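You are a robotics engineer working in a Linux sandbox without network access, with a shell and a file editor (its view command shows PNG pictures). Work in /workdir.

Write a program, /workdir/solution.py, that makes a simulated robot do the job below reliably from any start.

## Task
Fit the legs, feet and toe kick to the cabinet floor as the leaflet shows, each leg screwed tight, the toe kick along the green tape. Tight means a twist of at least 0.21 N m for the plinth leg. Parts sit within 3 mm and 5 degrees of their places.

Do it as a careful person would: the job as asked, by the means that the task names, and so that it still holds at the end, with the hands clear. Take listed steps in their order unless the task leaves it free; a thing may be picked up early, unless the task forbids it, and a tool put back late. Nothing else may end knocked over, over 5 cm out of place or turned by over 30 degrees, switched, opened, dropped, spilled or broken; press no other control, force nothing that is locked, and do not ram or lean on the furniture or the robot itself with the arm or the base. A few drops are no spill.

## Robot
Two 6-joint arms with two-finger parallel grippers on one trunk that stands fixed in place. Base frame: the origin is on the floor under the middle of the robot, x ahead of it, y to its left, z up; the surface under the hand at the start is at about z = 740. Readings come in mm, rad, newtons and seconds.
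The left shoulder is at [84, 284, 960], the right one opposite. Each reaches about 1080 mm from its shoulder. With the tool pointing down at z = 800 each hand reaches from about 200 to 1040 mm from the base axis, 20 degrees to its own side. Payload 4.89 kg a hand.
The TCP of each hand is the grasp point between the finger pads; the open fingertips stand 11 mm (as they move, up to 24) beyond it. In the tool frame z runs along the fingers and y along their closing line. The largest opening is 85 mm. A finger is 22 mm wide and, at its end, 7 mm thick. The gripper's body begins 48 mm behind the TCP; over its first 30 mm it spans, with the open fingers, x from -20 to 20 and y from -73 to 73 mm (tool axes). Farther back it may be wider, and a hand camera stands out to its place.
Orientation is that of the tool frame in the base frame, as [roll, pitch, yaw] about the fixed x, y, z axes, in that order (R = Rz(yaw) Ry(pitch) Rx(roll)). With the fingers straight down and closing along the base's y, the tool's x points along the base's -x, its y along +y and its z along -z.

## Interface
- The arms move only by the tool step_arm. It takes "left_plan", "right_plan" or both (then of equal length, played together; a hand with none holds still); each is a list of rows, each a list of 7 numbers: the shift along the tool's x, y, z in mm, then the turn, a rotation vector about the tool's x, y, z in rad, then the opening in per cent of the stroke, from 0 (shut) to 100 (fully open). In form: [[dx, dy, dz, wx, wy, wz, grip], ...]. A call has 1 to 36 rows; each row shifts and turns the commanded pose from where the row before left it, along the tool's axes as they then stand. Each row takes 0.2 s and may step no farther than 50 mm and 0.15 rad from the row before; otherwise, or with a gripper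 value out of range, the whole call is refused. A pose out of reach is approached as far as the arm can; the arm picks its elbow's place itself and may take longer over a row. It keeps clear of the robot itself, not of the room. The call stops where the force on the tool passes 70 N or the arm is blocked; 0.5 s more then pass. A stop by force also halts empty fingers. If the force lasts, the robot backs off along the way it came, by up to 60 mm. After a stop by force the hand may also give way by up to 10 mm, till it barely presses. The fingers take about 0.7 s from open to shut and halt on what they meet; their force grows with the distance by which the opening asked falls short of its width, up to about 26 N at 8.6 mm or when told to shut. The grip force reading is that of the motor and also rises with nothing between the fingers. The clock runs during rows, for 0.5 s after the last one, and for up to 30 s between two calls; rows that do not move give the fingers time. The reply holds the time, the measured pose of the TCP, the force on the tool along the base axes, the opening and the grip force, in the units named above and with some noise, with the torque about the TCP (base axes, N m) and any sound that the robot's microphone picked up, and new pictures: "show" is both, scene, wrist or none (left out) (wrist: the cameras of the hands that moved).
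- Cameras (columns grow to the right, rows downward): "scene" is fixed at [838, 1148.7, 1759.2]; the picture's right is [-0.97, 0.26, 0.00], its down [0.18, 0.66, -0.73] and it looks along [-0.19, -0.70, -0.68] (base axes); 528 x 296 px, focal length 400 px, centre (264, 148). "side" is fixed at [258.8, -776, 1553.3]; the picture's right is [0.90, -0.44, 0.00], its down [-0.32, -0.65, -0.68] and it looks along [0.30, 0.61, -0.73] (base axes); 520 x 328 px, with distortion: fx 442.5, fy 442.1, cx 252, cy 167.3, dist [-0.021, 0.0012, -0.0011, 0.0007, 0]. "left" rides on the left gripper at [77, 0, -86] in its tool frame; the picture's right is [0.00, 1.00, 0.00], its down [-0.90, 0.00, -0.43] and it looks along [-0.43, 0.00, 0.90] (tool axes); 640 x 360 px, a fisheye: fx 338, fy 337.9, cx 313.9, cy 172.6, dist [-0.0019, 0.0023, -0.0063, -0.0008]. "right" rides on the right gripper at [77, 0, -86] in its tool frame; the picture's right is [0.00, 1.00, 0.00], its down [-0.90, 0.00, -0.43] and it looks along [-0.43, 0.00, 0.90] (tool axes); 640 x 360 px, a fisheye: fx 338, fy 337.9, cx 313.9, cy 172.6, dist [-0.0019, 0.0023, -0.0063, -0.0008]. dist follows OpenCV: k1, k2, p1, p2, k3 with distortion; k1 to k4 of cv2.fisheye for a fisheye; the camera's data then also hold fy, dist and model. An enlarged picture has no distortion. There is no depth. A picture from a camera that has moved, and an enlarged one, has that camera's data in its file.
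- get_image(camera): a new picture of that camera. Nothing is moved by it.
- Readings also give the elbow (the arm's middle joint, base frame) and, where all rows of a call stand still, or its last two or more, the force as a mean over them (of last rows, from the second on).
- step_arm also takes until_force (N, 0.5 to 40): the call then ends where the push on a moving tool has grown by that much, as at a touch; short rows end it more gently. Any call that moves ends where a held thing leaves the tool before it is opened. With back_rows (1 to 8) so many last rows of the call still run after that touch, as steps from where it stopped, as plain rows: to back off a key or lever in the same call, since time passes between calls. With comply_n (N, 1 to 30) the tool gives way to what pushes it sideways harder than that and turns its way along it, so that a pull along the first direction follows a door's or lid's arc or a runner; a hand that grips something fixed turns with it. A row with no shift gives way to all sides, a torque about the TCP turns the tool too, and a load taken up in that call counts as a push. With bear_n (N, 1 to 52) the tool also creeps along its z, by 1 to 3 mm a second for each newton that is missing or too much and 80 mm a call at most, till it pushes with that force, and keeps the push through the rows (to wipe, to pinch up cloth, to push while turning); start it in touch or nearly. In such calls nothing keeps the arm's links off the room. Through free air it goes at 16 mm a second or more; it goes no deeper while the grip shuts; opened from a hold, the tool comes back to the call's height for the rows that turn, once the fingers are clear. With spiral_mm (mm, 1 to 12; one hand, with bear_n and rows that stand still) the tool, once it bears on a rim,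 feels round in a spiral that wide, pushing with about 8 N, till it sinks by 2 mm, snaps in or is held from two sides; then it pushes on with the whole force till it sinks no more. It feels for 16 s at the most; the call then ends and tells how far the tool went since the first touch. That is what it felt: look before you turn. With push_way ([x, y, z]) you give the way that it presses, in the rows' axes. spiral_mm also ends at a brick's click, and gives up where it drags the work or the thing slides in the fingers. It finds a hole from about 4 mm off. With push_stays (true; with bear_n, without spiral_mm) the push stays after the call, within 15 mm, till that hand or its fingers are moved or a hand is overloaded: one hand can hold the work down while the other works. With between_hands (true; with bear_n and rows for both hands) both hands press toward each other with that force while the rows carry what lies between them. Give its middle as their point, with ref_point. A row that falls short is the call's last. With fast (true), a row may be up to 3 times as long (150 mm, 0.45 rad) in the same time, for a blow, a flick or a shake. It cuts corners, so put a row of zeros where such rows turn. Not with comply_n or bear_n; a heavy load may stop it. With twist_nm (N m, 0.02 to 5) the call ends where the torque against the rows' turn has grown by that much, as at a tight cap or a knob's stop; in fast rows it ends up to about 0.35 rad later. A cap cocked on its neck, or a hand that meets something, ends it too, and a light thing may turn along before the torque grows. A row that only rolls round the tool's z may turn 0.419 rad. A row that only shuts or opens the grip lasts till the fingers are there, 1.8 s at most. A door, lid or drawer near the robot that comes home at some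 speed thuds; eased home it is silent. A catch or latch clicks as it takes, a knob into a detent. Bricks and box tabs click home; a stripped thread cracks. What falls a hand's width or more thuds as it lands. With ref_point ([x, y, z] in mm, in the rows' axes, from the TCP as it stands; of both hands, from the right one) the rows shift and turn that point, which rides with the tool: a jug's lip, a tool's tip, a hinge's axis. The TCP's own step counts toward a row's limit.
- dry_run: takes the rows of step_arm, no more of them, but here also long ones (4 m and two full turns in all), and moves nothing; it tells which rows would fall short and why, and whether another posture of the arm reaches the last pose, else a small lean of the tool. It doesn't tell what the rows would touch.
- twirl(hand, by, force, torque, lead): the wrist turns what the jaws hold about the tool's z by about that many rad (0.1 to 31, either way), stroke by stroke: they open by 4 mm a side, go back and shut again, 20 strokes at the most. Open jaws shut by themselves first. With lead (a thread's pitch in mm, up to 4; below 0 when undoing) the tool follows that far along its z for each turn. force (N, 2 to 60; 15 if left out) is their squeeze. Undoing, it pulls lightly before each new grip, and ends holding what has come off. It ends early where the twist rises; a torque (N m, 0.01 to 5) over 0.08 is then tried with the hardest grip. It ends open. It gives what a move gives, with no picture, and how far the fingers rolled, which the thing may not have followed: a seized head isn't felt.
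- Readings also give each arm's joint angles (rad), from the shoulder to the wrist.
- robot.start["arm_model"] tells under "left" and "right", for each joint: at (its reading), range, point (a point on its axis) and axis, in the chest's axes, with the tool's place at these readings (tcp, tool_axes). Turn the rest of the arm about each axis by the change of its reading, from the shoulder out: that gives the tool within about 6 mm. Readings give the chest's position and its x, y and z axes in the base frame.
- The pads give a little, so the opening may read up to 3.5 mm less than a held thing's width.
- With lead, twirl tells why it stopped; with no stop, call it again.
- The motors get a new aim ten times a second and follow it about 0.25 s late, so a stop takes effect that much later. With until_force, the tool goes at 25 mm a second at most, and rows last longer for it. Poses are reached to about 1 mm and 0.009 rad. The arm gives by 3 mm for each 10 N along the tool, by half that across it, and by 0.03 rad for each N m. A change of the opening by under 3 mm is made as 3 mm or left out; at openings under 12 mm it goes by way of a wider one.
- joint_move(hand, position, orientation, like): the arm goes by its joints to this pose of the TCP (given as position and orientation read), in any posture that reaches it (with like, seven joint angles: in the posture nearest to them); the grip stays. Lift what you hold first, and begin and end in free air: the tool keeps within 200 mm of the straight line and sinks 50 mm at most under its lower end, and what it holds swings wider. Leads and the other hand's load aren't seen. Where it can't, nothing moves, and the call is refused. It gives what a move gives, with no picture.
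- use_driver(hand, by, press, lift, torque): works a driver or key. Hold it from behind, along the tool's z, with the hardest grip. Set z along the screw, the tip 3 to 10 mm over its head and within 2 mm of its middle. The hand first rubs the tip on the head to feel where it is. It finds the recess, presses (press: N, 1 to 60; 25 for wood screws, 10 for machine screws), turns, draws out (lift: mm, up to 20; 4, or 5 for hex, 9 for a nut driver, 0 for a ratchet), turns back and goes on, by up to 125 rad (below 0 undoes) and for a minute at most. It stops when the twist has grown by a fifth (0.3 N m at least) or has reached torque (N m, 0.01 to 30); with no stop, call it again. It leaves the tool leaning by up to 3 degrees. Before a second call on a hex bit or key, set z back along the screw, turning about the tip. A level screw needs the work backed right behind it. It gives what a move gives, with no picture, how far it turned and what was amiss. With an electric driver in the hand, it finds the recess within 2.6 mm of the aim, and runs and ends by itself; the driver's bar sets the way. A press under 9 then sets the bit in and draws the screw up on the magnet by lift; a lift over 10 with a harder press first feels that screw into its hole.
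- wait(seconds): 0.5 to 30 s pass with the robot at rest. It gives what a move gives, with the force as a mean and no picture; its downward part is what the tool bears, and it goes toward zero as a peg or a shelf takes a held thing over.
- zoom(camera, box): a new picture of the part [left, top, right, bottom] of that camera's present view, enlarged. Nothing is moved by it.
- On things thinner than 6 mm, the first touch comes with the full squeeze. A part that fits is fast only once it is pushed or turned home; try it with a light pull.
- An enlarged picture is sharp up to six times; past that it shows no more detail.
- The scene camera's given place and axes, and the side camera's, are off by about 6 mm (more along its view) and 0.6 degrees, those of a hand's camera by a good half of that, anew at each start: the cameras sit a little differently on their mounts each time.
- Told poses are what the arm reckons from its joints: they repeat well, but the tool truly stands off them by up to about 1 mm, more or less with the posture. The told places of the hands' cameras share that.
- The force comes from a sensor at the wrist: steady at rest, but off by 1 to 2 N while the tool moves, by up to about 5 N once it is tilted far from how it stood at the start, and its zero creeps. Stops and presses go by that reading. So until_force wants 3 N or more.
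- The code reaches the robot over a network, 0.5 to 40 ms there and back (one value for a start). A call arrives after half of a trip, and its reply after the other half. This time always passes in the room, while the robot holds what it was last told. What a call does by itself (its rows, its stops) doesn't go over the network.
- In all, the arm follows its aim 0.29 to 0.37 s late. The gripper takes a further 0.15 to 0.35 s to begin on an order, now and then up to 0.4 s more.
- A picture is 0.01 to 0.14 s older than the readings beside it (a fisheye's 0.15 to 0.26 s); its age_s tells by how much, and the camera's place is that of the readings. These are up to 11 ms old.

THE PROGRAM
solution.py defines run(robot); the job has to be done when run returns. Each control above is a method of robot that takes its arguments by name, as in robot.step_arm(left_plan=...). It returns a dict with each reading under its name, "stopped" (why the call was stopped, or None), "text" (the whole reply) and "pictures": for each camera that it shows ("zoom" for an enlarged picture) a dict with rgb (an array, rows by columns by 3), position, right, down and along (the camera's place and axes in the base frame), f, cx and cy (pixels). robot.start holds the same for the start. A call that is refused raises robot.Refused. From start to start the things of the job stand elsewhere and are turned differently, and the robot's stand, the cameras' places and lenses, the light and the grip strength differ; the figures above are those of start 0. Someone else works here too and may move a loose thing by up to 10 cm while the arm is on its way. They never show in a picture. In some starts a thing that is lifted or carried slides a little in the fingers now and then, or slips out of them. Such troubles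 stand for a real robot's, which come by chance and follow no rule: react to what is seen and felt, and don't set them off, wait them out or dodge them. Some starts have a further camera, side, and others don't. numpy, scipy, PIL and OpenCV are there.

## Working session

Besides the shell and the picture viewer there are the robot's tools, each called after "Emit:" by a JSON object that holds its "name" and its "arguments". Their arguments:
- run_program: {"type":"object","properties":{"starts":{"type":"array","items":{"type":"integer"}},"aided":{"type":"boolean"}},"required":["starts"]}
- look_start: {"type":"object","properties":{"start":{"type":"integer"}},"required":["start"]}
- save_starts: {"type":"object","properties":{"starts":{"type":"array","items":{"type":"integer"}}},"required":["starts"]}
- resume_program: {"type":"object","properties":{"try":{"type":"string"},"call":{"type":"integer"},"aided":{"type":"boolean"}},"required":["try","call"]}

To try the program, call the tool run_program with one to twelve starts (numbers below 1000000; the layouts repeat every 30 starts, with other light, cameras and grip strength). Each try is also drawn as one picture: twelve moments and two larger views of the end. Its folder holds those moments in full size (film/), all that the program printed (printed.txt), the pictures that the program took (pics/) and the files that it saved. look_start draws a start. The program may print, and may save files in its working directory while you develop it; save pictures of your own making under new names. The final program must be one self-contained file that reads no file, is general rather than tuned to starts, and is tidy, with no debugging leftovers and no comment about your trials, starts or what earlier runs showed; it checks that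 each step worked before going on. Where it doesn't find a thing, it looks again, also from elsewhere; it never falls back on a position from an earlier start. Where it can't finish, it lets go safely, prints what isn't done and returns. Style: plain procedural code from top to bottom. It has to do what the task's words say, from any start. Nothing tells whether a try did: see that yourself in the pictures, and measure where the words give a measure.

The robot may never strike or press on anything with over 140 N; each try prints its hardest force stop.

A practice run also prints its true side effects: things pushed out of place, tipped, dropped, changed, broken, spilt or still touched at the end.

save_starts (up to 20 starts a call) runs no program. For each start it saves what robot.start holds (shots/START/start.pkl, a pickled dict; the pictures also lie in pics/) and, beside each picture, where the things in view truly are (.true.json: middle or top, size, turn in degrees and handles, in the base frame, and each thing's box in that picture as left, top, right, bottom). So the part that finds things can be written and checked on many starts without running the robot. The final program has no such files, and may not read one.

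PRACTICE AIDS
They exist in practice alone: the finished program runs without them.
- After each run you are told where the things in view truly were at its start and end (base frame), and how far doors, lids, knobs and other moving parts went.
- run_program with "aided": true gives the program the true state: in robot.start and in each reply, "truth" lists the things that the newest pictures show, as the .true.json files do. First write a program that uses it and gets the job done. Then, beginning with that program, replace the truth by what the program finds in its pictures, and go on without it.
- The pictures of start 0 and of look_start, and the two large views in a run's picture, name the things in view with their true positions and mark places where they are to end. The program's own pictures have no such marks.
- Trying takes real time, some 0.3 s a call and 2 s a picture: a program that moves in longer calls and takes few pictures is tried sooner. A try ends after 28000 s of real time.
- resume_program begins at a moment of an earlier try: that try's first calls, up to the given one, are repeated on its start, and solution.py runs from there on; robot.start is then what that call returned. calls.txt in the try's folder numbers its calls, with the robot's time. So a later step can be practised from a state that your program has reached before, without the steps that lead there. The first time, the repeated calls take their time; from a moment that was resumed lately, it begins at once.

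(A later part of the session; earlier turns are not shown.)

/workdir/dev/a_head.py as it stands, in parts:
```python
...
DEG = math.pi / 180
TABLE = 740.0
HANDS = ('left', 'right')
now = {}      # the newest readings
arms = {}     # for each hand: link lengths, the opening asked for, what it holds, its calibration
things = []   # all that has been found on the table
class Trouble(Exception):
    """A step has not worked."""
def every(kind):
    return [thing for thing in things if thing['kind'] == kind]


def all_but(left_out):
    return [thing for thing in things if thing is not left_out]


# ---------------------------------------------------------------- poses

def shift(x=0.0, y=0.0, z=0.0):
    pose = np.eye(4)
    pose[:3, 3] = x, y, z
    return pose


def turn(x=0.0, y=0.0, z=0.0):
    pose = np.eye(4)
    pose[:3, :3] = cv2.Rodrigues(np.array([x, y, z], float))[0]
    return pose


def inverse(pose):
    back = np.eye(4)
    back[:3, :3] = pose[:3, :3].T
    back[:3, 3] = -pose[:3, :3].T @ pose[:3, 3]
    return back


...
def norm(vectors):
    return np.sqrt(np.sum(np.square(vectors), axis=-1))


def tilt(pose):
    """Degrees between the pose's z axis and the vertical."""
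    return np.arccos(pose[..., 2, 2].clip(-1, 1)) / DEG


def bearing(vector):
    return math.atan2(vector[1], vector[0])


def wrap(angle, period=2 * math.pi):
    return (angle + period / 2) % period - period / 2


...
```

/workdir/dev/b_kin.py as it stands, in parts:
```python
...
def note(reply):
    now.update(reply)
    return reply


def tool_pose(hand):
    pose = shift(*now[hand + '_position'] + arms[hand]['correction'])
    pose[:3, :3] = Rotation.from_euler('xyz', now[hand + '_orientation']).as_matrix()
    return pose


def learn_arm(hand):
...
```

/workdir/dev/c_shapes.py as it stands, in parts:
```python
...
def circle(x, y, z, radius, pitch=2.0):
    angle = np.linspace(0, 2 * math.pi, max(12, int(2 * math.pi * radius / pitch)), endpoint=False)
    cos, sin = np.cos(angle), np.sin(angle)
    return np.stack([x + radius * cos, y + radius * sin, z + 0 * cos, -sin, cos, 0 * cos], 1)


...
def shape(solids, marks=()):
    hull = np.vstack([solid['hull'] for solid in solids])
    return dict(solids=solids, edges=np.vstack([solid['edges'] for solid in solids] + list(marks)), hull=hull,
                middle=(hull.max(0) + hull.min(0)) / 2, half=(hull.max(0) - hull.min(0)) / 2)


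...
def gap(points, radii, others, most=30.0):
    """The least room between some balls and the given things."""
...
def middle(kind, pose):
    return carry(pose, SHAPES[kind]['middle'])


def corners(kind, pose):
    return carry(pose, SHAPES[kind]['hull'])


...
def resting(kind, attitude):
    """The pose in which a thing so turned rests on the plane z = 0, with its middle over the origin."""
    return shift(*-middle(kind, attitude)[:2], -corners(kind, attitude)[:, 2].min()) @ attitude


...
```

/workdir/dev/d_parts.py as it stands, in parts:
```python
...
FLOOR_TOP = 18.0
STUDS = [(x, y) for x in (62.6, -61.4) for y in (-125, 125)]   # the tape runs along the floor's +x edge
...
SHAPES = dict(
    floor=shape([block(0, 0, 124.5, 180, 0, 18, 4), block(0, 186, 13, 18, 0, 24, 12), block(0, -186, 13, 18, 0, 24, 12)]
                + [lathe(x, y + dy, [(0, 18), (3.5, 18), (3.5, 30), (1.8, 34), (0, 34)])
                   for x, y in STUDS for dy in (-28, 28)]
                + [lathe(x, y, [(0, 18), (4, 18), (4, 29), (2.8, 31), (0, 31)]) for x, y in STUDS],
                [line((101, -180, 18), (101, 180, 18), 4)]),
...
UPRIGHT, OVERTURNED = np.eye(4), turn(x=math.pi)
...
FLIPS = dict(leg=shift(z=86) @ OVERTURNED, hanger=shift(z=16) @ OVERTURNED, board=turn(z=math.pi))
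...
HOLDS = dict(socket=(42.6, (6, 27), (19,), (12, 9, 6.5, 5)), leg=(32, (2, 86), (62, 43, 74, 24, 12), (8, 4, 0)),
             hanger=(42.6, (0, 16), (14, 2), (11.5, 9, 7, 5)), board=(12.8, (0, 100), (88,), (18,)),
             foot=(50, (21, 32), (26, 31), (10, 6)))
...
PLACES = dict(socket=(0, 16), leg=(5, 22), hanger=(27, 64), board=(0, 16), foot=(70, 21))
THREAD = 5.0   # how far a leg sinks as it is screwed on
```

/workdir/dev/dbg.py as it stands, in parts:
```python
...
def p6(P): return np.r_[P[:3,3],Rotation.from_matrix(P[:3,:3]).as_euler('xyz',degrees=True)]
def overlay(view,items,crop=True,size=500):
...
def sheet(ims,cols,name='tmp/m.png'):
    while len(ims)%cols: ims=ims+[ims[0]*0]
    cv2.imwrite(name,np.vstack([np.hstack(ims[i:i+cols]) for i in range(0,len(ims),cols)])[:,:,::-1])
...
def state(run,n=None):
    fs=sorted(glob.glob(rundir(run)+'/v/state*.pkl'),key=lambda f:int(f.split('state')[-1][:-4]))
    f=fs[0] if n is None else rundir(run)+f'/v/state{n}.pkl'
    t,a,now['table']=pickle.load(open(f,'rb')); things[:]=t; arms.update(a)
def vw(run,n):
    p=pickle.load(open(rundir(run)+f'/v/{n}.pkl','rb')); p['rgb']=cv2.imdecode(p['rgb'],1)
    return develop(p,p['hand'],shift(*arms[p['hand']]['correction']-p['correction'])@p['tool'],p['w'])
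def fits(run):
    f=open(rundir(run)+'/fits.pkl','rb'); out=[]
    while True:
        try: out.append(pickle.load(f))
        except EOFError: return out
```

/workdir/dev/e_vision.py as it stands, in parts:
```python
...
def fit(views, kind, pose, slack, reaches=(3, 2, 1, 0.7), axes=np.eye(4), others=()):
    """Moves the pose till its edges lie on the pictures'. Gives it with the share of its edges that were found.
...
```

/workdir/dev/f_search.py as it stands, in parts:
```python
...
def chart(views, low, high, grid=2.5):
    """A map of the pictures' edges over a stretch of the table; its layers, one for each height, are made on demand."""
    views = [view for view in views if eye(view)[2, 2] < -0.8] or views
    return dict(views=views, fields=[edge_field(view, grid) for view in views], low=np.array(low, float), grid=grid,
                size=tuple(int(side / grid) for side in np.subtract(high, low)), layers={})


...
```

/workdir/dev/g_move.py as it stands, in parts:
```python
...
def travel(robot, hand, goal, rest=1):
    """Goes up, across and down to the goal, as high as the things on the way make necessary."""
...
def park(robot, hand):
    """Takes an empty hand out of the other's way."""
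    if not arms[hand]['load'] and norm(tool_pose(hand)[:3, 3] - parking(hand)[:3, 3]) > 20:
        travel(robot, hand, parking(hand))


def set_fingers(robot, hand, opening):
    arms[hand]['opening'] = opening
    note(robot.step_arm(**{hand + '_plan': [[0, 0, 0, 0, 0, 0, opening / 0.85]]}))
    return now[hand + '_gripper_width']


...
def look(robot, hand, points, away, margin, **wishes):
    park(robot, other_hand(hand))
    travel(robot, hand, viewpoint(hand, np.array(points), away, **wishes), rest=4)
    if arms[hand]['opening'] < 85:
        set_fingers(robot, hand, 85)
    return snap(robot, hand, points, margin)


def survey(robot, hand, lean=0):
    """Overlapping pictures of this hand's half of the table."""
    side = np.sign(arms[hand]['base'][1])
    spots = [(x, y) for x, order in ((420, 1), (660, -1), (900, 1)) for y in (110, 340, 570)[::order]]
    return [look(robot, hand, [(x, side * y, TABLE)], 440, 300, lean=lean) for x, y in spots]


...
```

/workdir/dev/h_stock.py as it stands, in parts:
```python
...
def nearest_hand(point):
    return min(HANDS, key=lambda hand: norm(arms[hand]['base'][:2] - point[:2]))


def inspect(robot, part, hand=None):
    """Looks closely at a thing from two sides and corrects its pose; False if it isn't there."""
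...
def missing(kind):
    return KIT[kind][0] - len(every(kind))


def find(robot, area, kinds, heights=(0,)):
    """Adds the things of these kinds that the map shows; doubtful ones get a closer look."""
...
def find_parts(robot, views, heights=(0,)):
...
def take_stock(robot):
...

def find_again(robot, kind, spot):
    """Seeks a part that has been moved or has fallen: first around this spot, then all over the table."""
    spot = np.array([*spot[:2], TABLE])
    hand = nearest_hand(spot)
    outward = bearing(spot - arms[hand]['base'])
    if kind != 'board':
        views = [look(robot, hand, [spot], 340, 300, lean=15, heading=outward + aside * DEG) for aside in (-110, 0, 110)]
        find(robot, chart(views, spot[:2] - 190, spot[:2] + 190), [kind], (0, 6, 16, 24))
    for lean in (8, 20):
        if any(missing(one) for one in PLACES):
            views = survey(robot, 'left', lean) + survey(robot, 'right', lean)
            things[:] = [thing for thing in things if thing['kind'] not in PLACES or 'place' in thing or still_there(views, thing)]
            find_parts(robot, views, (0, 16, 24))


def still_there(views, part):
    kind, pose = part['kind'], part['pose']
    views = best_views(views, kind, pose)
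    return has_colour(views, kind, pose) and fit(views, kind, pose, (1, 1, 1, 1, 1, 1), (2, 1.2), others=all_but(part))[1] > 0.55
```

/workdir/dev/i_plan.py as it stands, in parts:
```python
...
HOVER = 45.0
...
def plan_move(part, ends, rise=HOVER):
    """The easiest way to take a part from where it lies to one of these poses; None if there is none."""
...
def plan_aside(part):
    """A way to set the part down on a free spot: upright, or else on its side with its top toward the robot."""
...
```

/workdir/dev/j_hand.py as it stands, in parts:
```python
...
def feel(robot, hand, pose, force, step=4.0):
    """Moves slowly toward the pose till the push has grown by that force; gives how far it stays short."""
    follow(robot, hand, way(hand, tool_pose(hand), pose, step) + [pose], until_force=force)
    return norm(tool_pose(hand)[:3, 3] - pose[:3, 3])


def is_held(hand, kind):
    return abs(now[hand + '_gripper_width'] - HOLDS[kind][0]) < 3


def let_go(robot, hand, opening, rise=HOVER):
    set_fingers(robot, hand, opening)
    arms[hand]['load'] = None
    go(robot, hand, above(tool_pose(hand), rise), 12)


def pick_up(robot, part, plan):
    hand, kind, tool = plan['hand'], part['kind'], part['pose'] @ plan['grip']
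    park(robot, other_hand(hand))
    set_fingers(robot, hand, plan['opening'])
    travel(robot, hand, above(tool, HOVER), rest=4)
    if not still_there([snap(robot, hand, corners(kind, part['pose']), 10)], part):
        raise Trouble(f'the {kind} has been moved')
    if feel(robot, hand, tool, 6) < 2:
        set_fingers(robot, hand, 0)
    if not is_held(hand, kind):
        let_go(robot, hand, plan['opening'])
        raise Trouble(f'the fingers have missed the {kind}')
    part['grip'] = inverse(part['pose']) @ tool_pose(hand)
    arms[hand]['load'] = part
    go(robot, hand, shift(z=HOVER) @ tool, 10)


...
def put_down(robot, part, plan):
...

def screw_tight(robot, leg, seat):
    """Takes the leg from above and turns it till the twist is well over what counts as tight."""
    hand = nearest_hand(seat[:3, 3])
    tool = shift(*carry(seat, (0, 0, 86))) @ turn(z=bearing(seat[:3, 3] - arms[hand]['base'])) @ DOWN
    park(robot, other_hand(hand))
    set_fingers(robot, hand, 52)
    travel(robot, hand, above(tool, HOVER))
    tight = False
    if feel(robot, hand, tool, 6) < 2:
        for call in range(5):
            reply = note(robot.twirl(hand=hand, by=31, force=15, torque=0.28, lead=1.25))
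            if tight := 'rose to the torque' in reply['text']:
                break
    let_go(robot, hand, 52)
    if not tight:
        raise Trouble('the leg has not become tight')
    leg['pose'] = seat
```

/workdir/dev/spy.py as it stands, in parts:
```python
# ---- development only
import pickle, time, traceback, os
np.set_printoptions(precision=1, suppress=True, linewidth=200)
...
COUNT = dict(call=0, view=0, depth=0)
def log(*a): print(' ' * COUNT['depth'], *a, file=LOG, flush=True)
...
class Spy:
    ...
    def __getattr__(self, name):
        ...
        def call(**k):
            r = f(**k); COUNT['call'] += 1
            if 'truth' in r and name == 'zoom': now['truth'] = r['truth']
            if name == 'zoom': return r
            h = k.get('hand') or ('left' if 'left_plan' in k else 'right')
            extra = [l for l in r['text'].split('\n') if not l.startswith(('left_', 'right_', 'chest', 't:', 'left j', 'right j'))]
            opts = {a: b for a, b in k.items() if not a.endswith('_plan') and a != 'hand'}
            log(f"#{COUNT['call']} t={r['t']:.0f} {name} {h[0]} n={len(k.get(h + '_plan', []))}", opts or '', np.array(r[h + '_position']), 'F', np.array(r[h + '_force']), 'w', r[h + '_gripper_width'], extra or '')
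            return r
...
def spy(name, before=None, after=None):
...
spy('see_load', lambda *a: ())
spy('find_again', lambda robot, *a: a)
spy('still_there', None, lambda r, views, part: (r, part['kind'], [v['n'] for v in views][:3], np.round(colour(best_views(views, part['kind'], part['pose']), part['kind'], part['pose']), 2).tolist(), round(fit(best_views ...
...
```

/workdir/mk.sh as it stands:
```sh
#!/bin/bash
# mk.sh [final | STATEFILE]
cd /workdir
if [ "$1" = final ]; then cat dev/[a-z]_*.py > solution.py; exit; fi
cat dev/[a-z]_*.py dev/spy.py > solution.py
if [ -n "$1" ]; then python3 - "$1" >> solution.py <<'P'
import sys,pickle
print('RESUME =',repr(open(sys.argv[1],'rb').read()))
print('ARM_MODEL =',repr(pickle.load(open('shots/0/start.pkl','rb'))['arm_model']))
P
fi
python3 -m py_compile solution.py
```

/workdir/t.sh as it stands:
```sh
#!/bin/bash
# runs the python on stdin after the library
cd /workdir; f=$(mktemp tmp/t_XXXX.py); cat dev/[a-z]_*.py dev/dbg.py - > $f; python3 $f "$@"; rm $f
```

View /workdir/tmp/m.png

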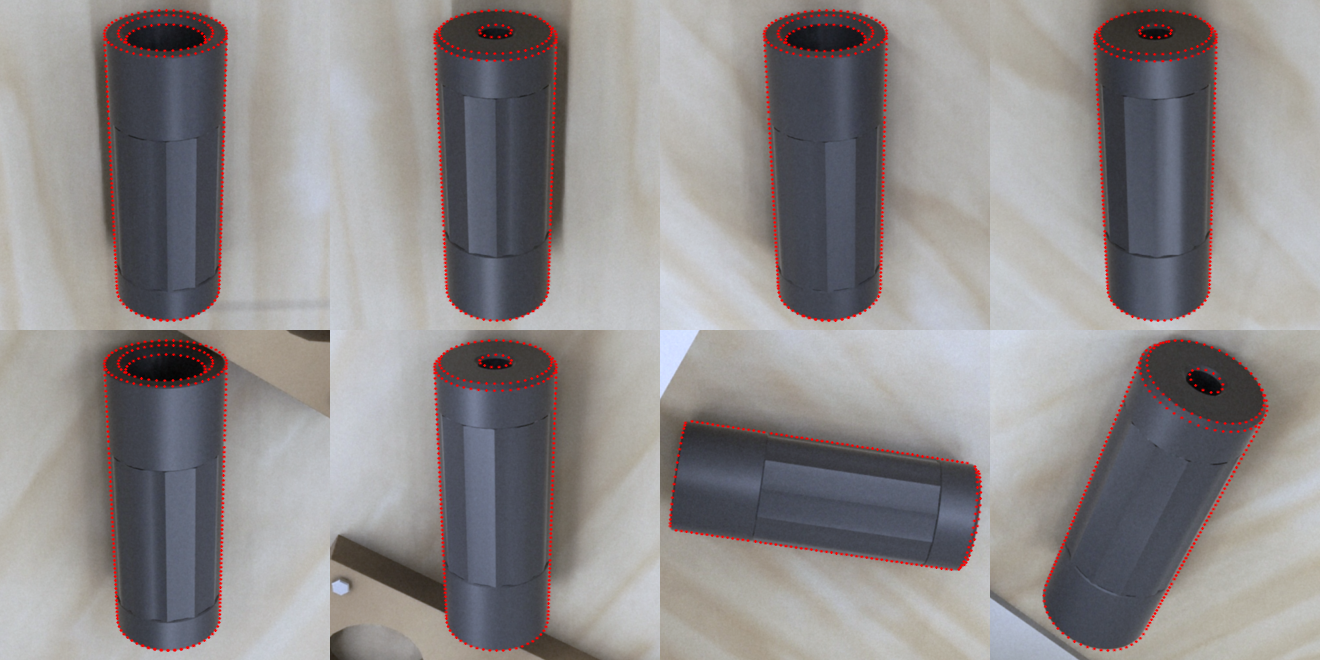

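```bash
cd /workdir && export OMP_NUM_THREADS=1 && ./t.sh <<'E'
R='014_start8'; state(R,158)
base=SHAPES['leg']
F=[f for f in fits(R) if f['kind']=='leg' and len(f['starts'])!=5]
VV=[[vw(R,n) for n in f['views']] for f in F]
for z1,z2 in ((None,None),(12,62),(11,61),(13,63),(12,60)):
    if z1: SHAPES['leg']=shape(base['solids'],[circle(0,0,z,16) for z in (z1,z2)])
    print(z1,z2,[[round(fit(V,'leg',s,(4,4,2,3,3,6),(1.5,1,.7),others=f['k'].get('others',()))[1],2) for s in (f['pose'],f['pose']@FLIPS['leg'])] for f,V in zip(F,VV)])
E
cat > dev/k_job.py <<'E'


# ---------------------------------------------------------------- the job

def seats(kind):
    floor, height = every('floor')[0]['pose'], FLOOR_TOP + PLACES[kind][0]
    spots = dict(hanger=STUDS[:2], board=[(116.1, 0)]).get(kind, STUDS)
    return [floor @ shift(x, y, height) @ turn(z=90 * DEG * (kind == 'socket')) for x, y in spots]


def free_seats(kind):
    taken = [part.get('place') for part in every(kind)]
    return {number: seat for number, seat in enumerate(seats(kind)) if number not in taken}


def sits_in(part, seat, proud=0.0):
    """Whether the part is in this seat, or stands over it by no more than proud."""
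    kind, off = part['kind'], inverse(seat) @ part['pose']
    x, y, z = middle(kind, off) - SHAPES[kind]['middle']
    yaw = 0 if kind in ('leg', 'foot') else wrap(bearing(off[:, 0]) / DEG, 180 if kind == 'socket' else 360)
    return norm([x, y, z - np.clip(z, 0, proud)]) < 2.3 and math.hypot(tilt(off), yaw) < 3.5


def set_aside(robot, part):
    plan = plan_aside(part)
    if plan is None:
        raise Trouble(f'there is no room to take hold of the {part["kind"]}')
    move_part(robot, part, plan)


def clear_seats(robot, kind):
    """Sets aside the parts that would be hit or shut in by those of this kind."""
    fitted = [dict(kind=kind, pose=seat) for seat in free_seats(kind).values()]
    for part in loose_parts():
        if part['kind'] != kind and gap(corners(part['kind'], part['pose']), 0, fitted) < 20:
            locate(robot, part)
            set_aside(robot, part)


def fit_part(robot, part):
    """Looks at the part and takes the next step with it, till it is seen to be in place."""
    kind, free, tight = part['kind'], free_seats(part['kind']), False
    thread = THREAD * (kind == 'leg')
    for step in range(6):
        locate(robot, part)
        number = min(free, key=lambda number: norm(free[number][:3, 3] - part['pose'][:3, 3]))
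        if sits_in(part, free[number]) and (tight or not thread):
            part['place'] = number
            return
        if thread and not tight and sits_in(part, free[number], thread):
            tight = screw_tight(robot, part, free[number])
        elif plan := plan_move(part, [shift(z=thread) @ seat for seat in free.values()], PLACES[kind][1] + 8):
            move_part(robot, part, plan)
        else:
            set_aside(robot, part)
    raise Trouble(f'the {kind} does not come to sit in its place')


def fit_kind(robot, kind):
    failures = 0
    while free_seats(kind):
        try:
            clear_seats(robot, kind)
            parts = [part for part in loose_parts() if part['kind'] == kind]
            if not parts:
                search_table(robot)
                raise Trouble(f'a {kind} is missing')
            things[:] = all_but(parts[0]) + parts[:1]
            fit_part(robot, parts[0])
        except Trouble as trouble:
            failures += 1
            if failures > 10:
                raise
            print(f'Trying again, as {trouble}.')
            empty_hands(robot)


def run(robot):
    note(robot.start)
    for hand in HANDS:
        learn_arm(hand)
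    take_stock(robot)
    for kind in PLACES:
        fit_kind(robot, kind)
    for hand in HANDS:
        park(robot, hand)
E
python3 - <<'E'
p='/workdir/dev/j_hand.py'; s=open(p).read()
s=s.replace('''def screw_tight''','''def move_part(robot, part, plan):
    pick_up(robot, part, plan)
    put_down(robot, part, plan)


def empty_hands(robot):
    """Puts back what a hand still holds; what has slipped out is expected on the table below."""
    for hand in HANDS:
        if part := arms[hand]['load']:
            kind = part['kind']
            if is_held(hand, kind, set_fingers(robot, hand, 0)):
                travel(robot, hand, shift(z=HOVER) @ part['pose'] @ part['grip'])
                feel(robot, hand, part['pose'] @ part['grip'], 5, 3)
            else:
                below = tool_pose(hand)[:2, 3]
                part['pose'] = shift(*below, TABLE) @ resting(kind, UPRIGHT)
            let_go(robot, hand, HOLDS[kind][0] + 10)


def screw_tight''')
s=s.replace('''def is_held(hand, kind):
    return abs(now[hand + '_gripper_width'] - HOLDS[kind][0]) < 3''','''def is_held(hand, kind):
    return abs(now[hand + '_gripper_width'] - HOLDS[kind][0]) < 3''')
s=s.replace('''            if is_held(hand, kind, set_fingers(robot, hand, 0)):''','''            set_fingers(robot, hand, 0)
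            if now[hand + '_gripper_width'] > 4:''')
s=s.replace('''    leg['pose'] = seat
''','''    leg['pose'] = seat
    return True
''')
open(p,'w').write(s)
p='/workdir/dev/h_stock.py'; s=open(p).read()
i=s.index('def find_again'); j=s.index('def still_there')
s=s[:i]+s[j:]+'''

def search_table(robot, lean=8):
    views = survey(robot, 'left', lean) + survey(robot, 'right', lean)
    for part in loose_parts():
        if not still_there(views, part):
            things[:] = all_but(part)
    find_parts(robot, views, (0, 16, 24))


def locate(robot, part):
    """Finds just where a part is: at its last place, else around there, else anywhere on the table."""
    if inspect(robot, part):
        return
    kind, spot = part['kind'], np.append(middle(part['kind'], part['pose'])[:2], TABLE)
    things[:] = all_but(part)
    hand = nearest_hand(spot)
    outward = bearing(spot - arms[hand]['base'])
    if kind != 'board':
        views = [look(robot, hand, [spot], 340, 300, lean=15, heading=outward + aside * DEG) for aside in (-110, 0, 110)]
        find(robot, chart(views, spot[:2] - 190, spot[:2] + 190), [kind], (0, 6, 16, 24))
    if missing(kind):
        search_table(robot)
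    raise Trouble(f'a {kind} was not where it had been')
'''
open(p,'w').write(s)
p='/workdir/dev/a_head.py'; s=open(p).read()
s=s.replace('''

# ---------------------------------------------------------------- poses''','''

def loose_parts():
    return [thing for thing in things if thing['kind'] in PLACES and 'place' not in thing]


# ---------------------------------------------------------------- poses''')
open(p,'w').write(s)
p='/workdir/dev/spy.py'; s=open(p).read()
s=s.replace("spy('find_again', lambda robot, *a: a)","spy('search_table', lambda robot, *a: a)")
s=s.replace("import pickle, time, traceback, os","import pickle, time, traceback, os, warnings\nwarnings.filterwarnings('ignore', 'Gimbal')")
s=s.replace("r = f(**k); COUNT['call'] += 1","t0 = time.time(); r = f(**k); COUNT['call'] += 1; COUNT[name] = round(COUNT.get(name, 0) + time.time() - t0, 1)")
s=s.replace("t={r['t']:.0f} {name}","t={r['t']:.0f} ({time.time() - t0:.0f}) {name}")
open(p,'w').write(s)
E
./mk.sh runs/014_start8/v/state253.pkl; tail -3 runs/014_start8/calls.txt | cut -c1-200
```

```text
None None [[0.68, 0.77], [0.64, 0.75], [0.55, 0.56], [0.64, 0.71], [0.31, 0.34], [0.36, 0.36], [0.36, 0.34], [0.49, 0.57], [0.94, 0.89], [1.0, 0.88], [0.92, 0.73], [0.95, 0.88], [0.99, 0.82], [0.96, 0.86], [0.94, 0.89], [0.99, 0.86], [0.9, 0.75], [0.93, 0.89]]
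12 62 [[0.57, 0.66], [0.55, 0.66], [0.48, 0.49], [0.53, 0.64], [0.28, 0.3], [0.32, 0.32], [0.31, 0.34], [0.43, 0.54], [0.93, 0.81], [0.94, 0.74], [0.89, 0.72], [0.93, 0.78], [0.97, 0.82], [0.95, 0.83], [0.93, 0.75], [0.96, 0.7], [0.88, 0.72], [0.92, 0.77]]
11 61 [[0.57, 0.68], [0.55, 0.65], [0.47, 0.49], [0.53, 0.62], [0.3, 0.31], [0.31, 0.32], [0.32, 0.31], [0.43, 0.5], [0.9, 0.77], [0.93, 0.75], [0.88, 0.72], [0.89, 0.79], [0.97, 0.83], [0.94, 0.82], [0.89, 0.76], [0.87, 0.71], [0.86, 0.72], [0.9, 0.78]]
13 63 [[0.57, 0.67], [0.55, 0.65], [0.47, 0.49], [0.53, 0.63], [0.29, 0.3], [0.32, 0.31], [0.32, 0.31], [0.42, 0.54], [0.91, 0.76], [0.91, 0.73], [0.91, 0.72], [0.9, 0.77], [0.97, 0.82], [0.94, 0.84], [0.89, 0.76], [0.95, 0.71], [0.88, 0.72], [0.88, 0.78]]
12 60 [[0.57, 0.65], [0.55, 0.64], [0.48, 0.46], [0.53, 0.61], [0.28, 0.3], [0.32, 0.32], [0.3, 0.31], [0.4, 0.48], [0.88, 0.79], [0.9, 0.72], [0.87, 0.71], [0.89, 0.79], [0.97, 0.83], [0.92, 0.81], [0.89, 0.74], [0.9, 0.7], [0.85, 0.73], [0.87, 0.78]]
251 979.7 s zoom
252 984.0 s step_arm
253 984.1 s zoom
```

Emit:
{"name": "resume_program", "arguments": {"try": "014_start8", "call": 253, "aided": true}}

```text
start 8: the program ran to its end; ended at 1652 s after 249 calls; force stops 0; side effects: none; picture: runs/015_start8/film.png
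truly, at the start (base frame, mm): leg socket middle [824.0, 438.0, 753.0], turned -24.0 degrees; glide foot middle [581.0, -311.0, 757.0], turned -93.0 degrees; leg socket middle [327.0, 116.0, 753.0], turned 59.0 degrees; glide foot middle [791.0, -155.0, 757.0], turned 79.0 degrees; leg socket middle [773.0, 196.0, 753.0], turned 131.0 degrees; glide foot middle [745.0, -44.0, 757.0], turned -95.0 degrees; leg socket middle [592.0, 446.0, 753.0], turned -49.0 degrees; glide foot middle [533.0, -520.0, 757.0], turned -41.0 degrees; toe kick hanger middle [531.0, -224.0, 748.0], turned 24.0 degrees; toe kick hanger middle [868.0, -329.0, 748.0], turned -85.0 degrees; toe kick board middle [640.0, -411.0, 794.0], turned 180.0 degrees; plinth leg middle [331.0, 217.0, 756.0], turned 49.0 degrees; plinth leg middle [935.0, 273.0, 756.0], turned 124.0 degrees; plinth leg middle [483.0, 385.0, 756.0], turned 88.0 degrees; plinth leg middle [697.0, 467.0, 756.0], turned 121.0 degrees; cabinet leg leaflet middle [954.0, -8.0, 873.0], turned -87.0 degrees
truly, at the end (base frame, mm): leg socket middle [652.0, 145.0, 771.0], turned -90.0 degrees; glide foot middle [581.0, -311.0, 757.0], turned -93.0 degrees; leg socket middle [651.0, -105.0, 771.0], turned 90.0 degrees; glide foot middle [791.0, -155.0, 757.0], turned 79.0 degrees; leg socket middle [528.0, 146.0, 771.0], turned 90.0 degrees; glide foot middle [745.0, -44.0, 757.0], turned -95.0 degrees; leg socket middle [528.0, -105.0, 771.0], turned -90.0 degrees; glide foot middle [533.0, -520.0, 757.0], turned -41.0 degrees; toe kick hanger middle [663.0, 146.0, 793.0], turned -91.0 degrees; toe kick hanger middle [817.0, -303.0, 748.0], turned 160.0 degrees; toe kick board middle [640.0, -411.0, 794.0], turned 180.0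 degrees; plinth leg middle [652.0, 145.0, 806.0], turned -86.0 degrees; plinth leg middle [528.0, 145.0, 806.0], turned -89.0 degrees; plinth leg middle [652.0, -105.0, 806.0], turned 93.0 degrees; plinth leg middle [528.0, -105.0, 806.0], turned 95.0 degrees; cabinet leg leaflet middle [954.0, -8.0, 873.0], turned -87.0 degrees
Trying again, as the hanger does not go down.
Trying again, as the hanger does not go down.
Trying again, as the hanger does not go down.
Trying again, as the hanger does not go down.
Trying again, as stopped in row 8 (right hand): the held thing left the tool; the commanded pose is now the measured one.
Trying again, as a hanger was not where it had been.
Trying again, as there is no room to take hold of the hanger.
Trying again, as there is no room to take hold of the hanger.
Trying again, as there is no room to take hold of the hanger.
Trying again, as there is no room to take hold of the hanger.
Traceback (most recent call last):
  File "solution.py", line 1347, in run
    try: _run(Spy(robot))
         ~~~~^^^^^^^^^^^^
  File "solution.py", line 1270, in run
    fit_kind(robot, kind)
    ~~~~~~~~^^^^^^^^^^^^^
  File "solution.py", line 1255, in fit_kind
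    fit_part(robot, parts[0])
    ~~~~~~~~^^^^^^^^^^^^^^^^^
  File "solution.py", line 1308, in g
    try: r = f(*a, **k)
             ~^^^^^^^^^
  File "solution.py", line 1241, in fit_part
    set_aside(robot, part)
    ~~~~~~~~~^^^^^^^^^^^^^
  File "solution.py", line 1213, in set_aside
    raise Trouble(f'there is no room to take hold of the {part["kind"]}')
<run_path>.Trouble: there is no room to take hold of the hanger
real 851 cpu 46 robot 1652.2 {'call': 247, 'view': 60, 'depth': 0, 'step_arm': 601.3, 'zoom': 45.2, 'twirl': 158.0}
```

```bash
cd /workdir && cat > lg.sh <<'E'
#!/bin/bash
# lg.sh RUN : compact log without free moves
grep -v -P "step_arm [lr] n=\d+  \[[^']*$" /workdir/runs/$1*/log.txt | sed -E 's/ +/ /g; s/\[ /[/g; s/ \]/]/g; s/step_arm //; s/=best_fit/fit/; s/the force on the tool changed by as much as was asked/FORCE/; s/; the commanded pose is now the measured one//; s/ [0-9]s$//' | cut -c1-${2:-200}
E
chmod +x lg.sh; ./lg.sh 015 | awk '/fit_part hanger/{c++} c>=1' | head -120
```

```text
 fit_part hanger [859. -330.7 740. -0. -0. 4.2] state53
 inspect hanger
 fit hanger [12, 13] 0.97 [858.4 -331.2 740.2 -0.1 -0.7 4.5] moved [-0.8 -0.5 0.4] 0.8 true [-1.3 1.4 -0.4]
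 fit hanger [12, 13] 0.96 [858.4 -331.2 740.3 0.1 -0.7 4.5] moved [0. 0. 0.] 0.2 true [-1.3 1.3 -0.4]
 =inspect True
 =plan_move right 3.2 60.6 60.6 lean 1 0 end [653.6 145. 785. 0. 0. -0.1]
 pick_up hanger
 =still_there True hanger [14] [0.7, 1.37] 0.98
 #62 t=1237 (2) r n=13 {'until_force': 6} [857.9 -331.1 767.4] F [-0.2 -0.3 0.4] w 61.2 
 put_down hanger
 see_load
 fit hanger [15] 0.93 [652.1 144.5 868.6 0.1 1.2 0.3] moved [-1.6 -0.6 1.2] 1.5 true [0.7 1.4 -1.3]
 #68 t=1250 (3) r n=26 {'until_force': 8} [654.8 145.7 872.8] F [0.5 0.2 0.3] w 42.0 ["stopped in row 7 (right hand): FORCE; the commanded pose now lies on the row's line, as far along as the tool got
 see_load
 fit hanger [16] 0.81 [651.2 144.8 867.5 -1.6 10.5 -2.3] moved [-0.5 -0.5 -1.5] 10.9 true [0.5 1.5 -1.4]
 #74 t=1258 (3) r n=26 {'until_force': 8} [651.9 145.9 874.5] F [0.2 0.8 0.1] w 42.0 ["stopped in row 6 (right hand): FORCE; the commanded pose now lies on the row's line, as far along as the tool got
 see_load
 fit hanger [17] 0.86 [654.4 145.2 866.9 0.2 2.1 -0.9] moved [0.9 0. -1.] 2.1 true [-0.7 1. -0.5]
 #79 t=1265 (3) r n=26 {'until_force': 8} [650.2 145. 873.5] F [0.3 -0.4 0.4] w 41.6 ["stopped in row 6 (right hand): FORCE; the commanded pose now lies on the row's line, as far along as the tool got
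 TROUBLE put_down the hanger does not go down
 TROUBLE fit_part the hanger does not go down
 #83 t=1276 (6) r n=16 {'until_force': 5} [855.2 -331.4 768.7] F [-0.3 0.2 0.9] w 41.6 ["stopped in row 16 (right hand): FORCE; the commanded pose now lies on the row's line, as far along as the tool 
 fit_part hanger [536.8 -234.2 740. -0. -0. 113.4] state85
 inspect hanger
 fit hanger [18, 19] 0.98 [535.9 -234.6 739.7 -0.1 -0.1 113.8] moved [-0.9 -0.5 -0.3] 0.4 true [-0.5 0.6 0.3]
 fit hanger [18, 19] 0.97 [535.9 -234.6 739.7 -0.2 -0.1 113.8] moved [-0. 0. -0.] 0.1 true [-0.5 0.6 0.3]
 =inspect True
 =plan_move right 3.2 60.6 60.6 lean 0 0 end [653.6 145. 785. 0. 0. -0.1]
 pick_up hanger
 =still_there True hanger [20] [0.57, 1.41] 0.99
 #94 t=1303 (3) r n=13 {'until_force': 6} [535.5 -234.2 766.9] F [0.1 0.3 1.] w 60.3 
 put_down hanger
 see_load
 fit hanger [21] 0.97 [654.5 144.6 867.8 -0.7 0.1 -2.1] moved [1.3 -0.7 0.9] 2.3 true [-1.5 0.7 -0.8]
 #101 t=1324 (10) r n=26 {'until_force': 8} [652.8 145.4 812.2] F [-0.2 -0.6 3.1] w 41.6 
 inspect hanger
 fit hanger [22, 23] 0.98 [653.8 145.7 785.3 -0.1 -0.2 -0.6] moved [0.2 0.6 0.3] 0.5 true [-1.8 0.4 -0.3]
 fit hanger [22, 23] 0.95 [653.8 145.7 785.3 0.1 -0.2 -0.5] moved [-0. 0. 0.] 0.2 true [-1.8 0.4 -0.3]
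 =inspect True
 fit_part hanger [858.4 -331.2 740.3 0.1 -0.7 4.5] state108
 inspect hanger
 fit hanger [24, 25] 0.98 [858.8 -330.8 740. 0.1 -0.5 2.5] moved [0.5 0. -0.3] 2.0 true [-0.7 1.3 -0.1]
 fit hanger [24, 25] 0.96 [858.8 -330.8 740. 0.2 -0.5 2.5] moved [-0. 0. 0.] 0.1 true [-0.7 1.3 -0.1]
 =inspect True
 =plan_move right 3.2 60.6 60.6 lean 1 0 end [653.4 -105. 785. 0. 0. -0.1]
 pick_up hanger
 =still_there True hanger [26] [0.68, 1.37] 0.97
 #118 t=1370 (3) r n=13 {'until_force': 6} [858.7 -330.9 766.] F [0.4 -0.4 0.7] w 60.3 
 put_down hanger
 see_load
 fit hanger [27] 0.92 [653.9 -104.6 866.2 -0.3 0.9 0.3] moved [-0.2 -0.6 0.6] 0.9 true [-0. 1.5 -0.]
 #124 t=1383 (7) r n=26 {'until_force': 8} [652.6 -105.5 847.7] F [-3.7 -1.9 -1.2] w 42.0 ["stopped in row 14 (right hand): FORCE; the commanded pose now lies on the row's line, as far along as the to
 see_load
 fit hanger [28] 0.93 [652.8 -105.1 868.5 -2. 4.7 1.9] moved [-0.8 0. -0.2] 5.6 true [0.5 1.4 -0.6]
 #130 t=1391 (3) r n=26 {'until_force': 8} [652.7 -103.9 872.9] F [-0.7 -1.1 0.] w 41.6 ["stopped in row 5 (right hand): FORCE; the commanded pose now lies on the row's line, as far along as the tool 
 see_load
 fit hanger [29] 0.89 [653.4 -105.3 866.7 -0.5 0.9 1.4] moved [0.3 0.3 -0.5] 2.0 true [-0.5 1. -0.5]
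 #136 t=1399 (3) r n=26 {'until_force': 8} [651.4 -105.3 872.2] F [-0.3 -0.4 0.5] w 41.6 ["stopped in row 6 (right hand): FORCE; the commanded pose now lies on the row's line, as far along as the tool
 TROUBLE put_down the hanger does not go down
 TROUBLE fit_part the hanger does not go down
 #140 t=1409 (7) r n=17 {'until_force': 5} [857.3 -330.7 765.8] F [0.6 0.5 0.4] w 41.6 
 fit_part hanger [858.8 -330.8 740. 0.2 -0.5 2.5] state142
 inspect hanger
 fit hanger [30, 31] 0.98 [859. -330.6 740.6 0. -0.3 2.8] moved [0.2 0.3 0.6] 0.4 true [-1. 1.1 -0.7]
 fit hanger [30, 31] 0.96 [858.9 -330.6 740.6 0. -0.5 2.8] moved [-0.1 -0. 0.1] 0.2 true [-0.8 1.1 -0.7]
 =inspect True
 =plan_move right 3.1 60.6 60.6 lean 1 0 end [653.4 -105. 785. 0. 0. -0.1]
 pick_up hanger
 =still_there True hanger [32] [0.68, 1.38] 0.97
 #151 t=1430 (3) r n=13 {'until_force': 6} [858.5 -330.6 767.2] F [0.1 0.5 0.4] w 61.2 
 put_down hanger
 see_load
 fit hanger [33] 0.92 [654.1 -105.2 866. -0.6 0.7 0.3] moved [0. -0.4 -0.1] 1.0 true [-0.2 1. -0.9]
 #158 t=1447 (13) r n=26 {'until_force': 8} [652.3 -105.2 820.4] F [-0.5 -0.8 -0.1] w 42.0 ["stopped in row 24 (right hand): FORCE; the commanded pose now lies on the row's line, as far along as the t
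 see_load
 fit hanger [34] 0.94 [652.3 -105. 868.1 -1.3 3.7 2.4] moved [-1.1 -0.1 0.3] 4.4 true [0.2 1.3 -1.3]
 #162 t=1453 (3) r n=26 {'until_force': 8} [652.6 -104.2 874.] F [-0.1 0. 1.1] w 41.6 ["stopped in row 6 (right hand): FORCE; the commanded pose now lies on the row's line, as far along as the tool go
 see_load
 fit hanger [35] 0.93 [653. -105.2 868.2 -1.7 4.4 0.9] moved [-0.3 -0. -0.2] 4.4 true [0.5 1.8 -1.4]
 #166 t=1458 (3) r n=26 {'until_force': 8} [651.4 -105.3 874.4] F [-0.1 -0.3 0.8] w 41.6 ["stopped in row 5 (right hand): FORCE; the commanded pose now lies on the row's line, as far along as the tool
 TROUBLE put_down the hanger does not go down
 TROUBLE fit_part the hanger does not go down
 #170 t=1468 (6) r n=16 {'until_force': 5} [857.1 -330.7 767.1] F [-0.5 0.1 4.7] w 41.6 
 fit_part hanger [858.9 -330.6 740.6 0. -0.5 2.8] state172
 inspect hanger
 fit hanger [36, 37] 0.97 [860.4 -329.7 740. 0.1 -0.7 2.6] moved [1.5 0.8 -0.6] 0.3 true [-0.3 1.3 -0.1]
 fit hanger [36, 37] 0.96 [860.4 -329.7 740. 0.3 -0.6 2.5] moved [-0. 0. 0.] 0.1 true [-0.3 1.2 -0.1]
 =inspect True
 =plan_move right 3.2 60.6 60.6 lean 1 0 end [653.4 -105. 785. 0. 0. -0.1]
 pick_up hanger
 =still_there True hanger [38] [0.68, 1.37] 0.97
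 #181 t=1490 (3) r n=13 {'until_force': 6} [860.8 -329.5 766.9] F [0.4 -0.4 0.9] w 60.3 
 put_down hanger
 see_load
 fit hanger [39] 0.87 [652.9 -105.4 867.9 -0.3 0.7 0.1] moved [-0.6 -1.2 0.2] 0.9 true [0. 1.4 0.3]
 #187 t=1505 (11) r n=26 {'until_force': 8} [654.3 -104.8 823.9] F [-0.2 -0.7 -0.2] w 41.6 ["stopped in row 23 (right hand): FORCE; the commanded pose now lies on the row's line, as far along as the t
 see_load
 fit hanger [40] 0.93 [652.5 -104.9 868.5 -1.1 3.1 2.9] moved [-1.5 -0.3 0.6] 4.3 true [0.1 1.2 -0.9]
 #191 t=1512 (3) r n=26 {'until_force': 8} [654.3 -104.3 873.5] F [0.3 0.1 0.6] w 41.6 ["stopped in row 6 (right hand): FORCE; the commanded pose now lies on the row's line, as far along as the tool g
 see_load
 fit hanger [41] 0.93 [653. -105.4 866.9 -1.4 3. 0.3] moved [0.4 0.2 -0.9] 3.3 true [-0.4 1.1 -0.3]
 #195 t=1517 (3) r n=26 {'until_force': 8} [653.2 -104.6 873.8] F [0.2 -0.2 0.9] w 41.6 ["stopped in row 6 (right hand): FORCE; the commanded pose now lies on the row's line, as far along as the tool 
 TROUBLE put_down the hanger does not go down
 TROUBLE fit_part the hanger does not go down
 #199 t=1527 (6) r n=17 {'until_force': 5} [859.5 -329.4 767.3] F [-0.8 0. 3.3] w 41.6 
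 fit_part hanger [860.4 -329.7 740. 0.3 -0.6 2.5] state201
 inspect hanger
 fit hanger [42, 43] 0.98 [860.5 -328.9 740.6 0.2 -0.4 2.5] moved [0.1 0.8 0.6] 0.2 true [-0.5 1.4 -0.7]
 fit hanger [42, 43] 0.96 [860.4 -328.9 740.6 0.1 -0.5 2.5] moved [-0.1 -0. 0.1] 0.2 true [-0.3 1.4 -0.7]
 =inspect True
 =plan_move right 3.1 60.6 60.6 lean 1 0 end [653.4 -105. 785. 0. 0. -0.1]
 pick_up hanger
 =still_there True hanger [44] [0.69, 1.37] 0.97
 #210 t=1549 (3) r n=13 {'until_force': 6} [860.2 -328.9 767.5] F [0.3 0. 1.] w 60.3 
 put_down hanger
 #213 t=1555 (2) r n=17 [777. -238.9 894.4] F [0.2 -0.2 0.2] w 3.6 ['stopped in row 8 (right hand): the held thing left the tool']
 TROUBLE put_down stopped in row 8 (right hand): the held thing left the tool
 TROUBLE fit_part stopped in row 8 (right hand): the held thing left the tool
 fit_part hanger [765.9 -238.8 740. 0. 0. 0.] state216
 inspect hanger
```

View /workdir/runs/015_start8/film.png

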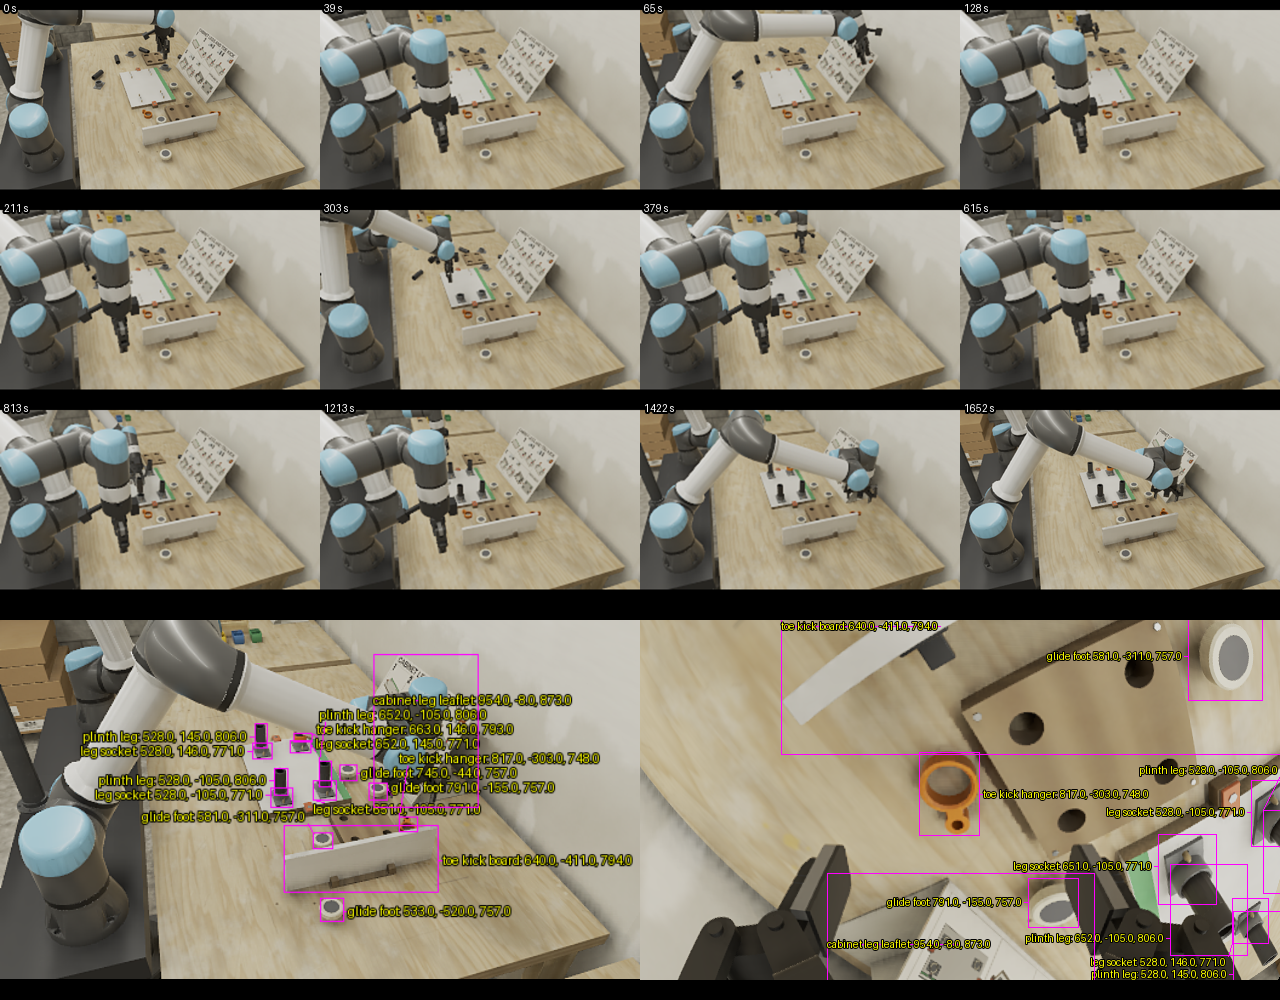

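```bash
cd /workdir && export OMP_NUM_THREADS=1 && ./lg.sh 015 | tail -52 | head -32; sed -n '253,257p;306,310p' runs/015_start8/calls.txt; grep -n "#5[1-4] " runs/015_start8/log.txt | cut -c1-100; ./t.sh <<'E'
R='015_start8'; state(R,53); ims=[]
for h in HANDS: print(h,p6(arms[h]['mount']),arms[h]['correction'])
for f in fits(R):
    if f['views'][0] in (15,16,21,27,28,33) :
        v=vw(R,f['views'][0]); held=dict(kind='hanger',pose=f['pose'])
        leg=min(every('leg'),key=lambda l:norm(l['pose'][:2,3]-f['pose'][:2,3]))
        P,sh=fit([v],'leg',leg['pose'],(2,2,2,.01,.01,.01),(3,2,1,.7),others=all_but(leg)+[held])
        print(f['views'],p6(f['pose']),p6(leg['pose'])[:3],p6(P)[:3],round(sh,2),'tool yaw',round(bearing(v['tool'][:,0])/DEG))
        ims+=[overlay(v,[('hanger',f['pose']),('leg',P)],size=400)]
sheet(ims,3)
E
```

```text
 =inspect True
 =plan_move None
 =plan_move None
 =plan_move None
 TROUBLE fit_part there is no room to take hold of the hanger
 fit_part hanger [813.5 -314.4 756.3 179.6 -0.4 70.2] state235
 inspect hanger
 fit hanger [54, 55] 0.94 [813.5 -314.2 756.7 179.8 -0.3 70.4] moved [-0. 0.2 0.3] 0.3 true [-0.3 0.8 -0.7]
 fit hanger [54, 55] 0.91 [813.5 -314.3 756.6 179.9 -0.5 70.4] moved [-0. -0. -0.] 0.2 true [-0.3 0.9 -0.7]
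 =inspect True
 =plan_move None
 =plan_move None
 =plan_move None
 TROUBLE fit_part there is no room to take hold of the hanger
 fit_part hanger [813.5 -314.3 756.6 179.9 -0.5 70.4] state239
 inspect hanger
 fit hanger [56, 57] 0.94 [813.4 -314.5 756.4 179.7 -0.4 70.4] moved [-0.1 -0.2 -0.3] 0.2 true [-0.1 1.1 -0.4]
 fit hanger [56, 57] 0.90 [813.4 -314.5 756.3 179.8 -0.4 70.3] moved [-0. -0. -0.] 0.1 true [-0.1 1.1 -0.4]
 =inspect True
 =plan_move None
 =plan_move None
 =plan_move None
 TROUBLE fit_part there is no room to take hold of the hanger
 fit_part hanger [813.4 -314.5 756.3 179.8 -0.4 70.3] state243
 inspect hanger
 fit hanger [58, 59] 0.94 [813.3 -314.3 756.6 179.8 -0.4 70.4] moved [-0.1 0.2 0.3] 0.1 true [0. 0.9 -0.7]
 fit hanger [58, 59] 0.90 [813.3 -314.3 756.6 179.9 -0.4 70.4] moved [-0. -0. -0.] 0.1 true [0. 0.9 -0.7]
 =inspect True
 =plan_move None
 =plan_move None
 =plan_move None
 TROUBLE fit_part there is no room to take hold of the hanger
253 984.1 s zoom
254 984.1 s get_image
255 984.1 s get_image
256 986.7 s step_arm
257 986.7 s zoom
306 1208.8 s zoom
307 1213.3 s step_arm
308 1213.4 s zoom
309 1218.1 s step_arm
310 1223.5 s step_arm
70:   #52 t=1213 (4) step_arm l n=19  [484.2 129.3 941.1] F [ 0.4 -0.3 -0.3] w 85.3 
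76:   #54 t=1218 (3) step_arm l n=18  [ 338.1  672.  1081. ] F [ 1.  -0.6 -0.2] w 85.3 
left [ 4.08  2.82  1.75  0.16 -0.25  0.05] [ 1.69 -0.27  0.31]
right [-3.37 -0.65 -2.25 -0.13  0.34  0.04] [0.   0.   0.62]
[15] [652.14 144.53 868.56   0.09   1.18   0.33] [653.5  145.21 763.19] [653.02 144.41 762.75] 0.82 tool yaw -170
[16] [651.2  144.75 867.49  -1.61  10.47  -2.3 ] [653.5  145.21 763.19] [652.95 144.43 762.74] 0.79 tool yaw -170
[21] [654.54 144.58 867.84  -0.74   0.06  -2.1 ] [653.5  145.21 763.19] [653.2  145.31 763.35] 0.81 tool yaw -50
[27] [ 653.89 -104.56  866.2    -0.3     0.9     0.26] [ 653.22 -106.22  763.29] [ 652.93 -106.09  763.2 ] 0.86 tool yaw -160
[28] [ 652.85 -105.09  868.53   -1.99    4.74    1.9 ] [ 653.22 -106.22  763.29] [ 652.68 -106.01  763.02] 0.81 tool yaw -161
[33] [ 654.09 -105.17  865.99   -0.63    0.68    0.28] [ 653.22 -106.22  763.29] [ 652.91 -106.12  763.18] 0.82 tool yaw -160
```

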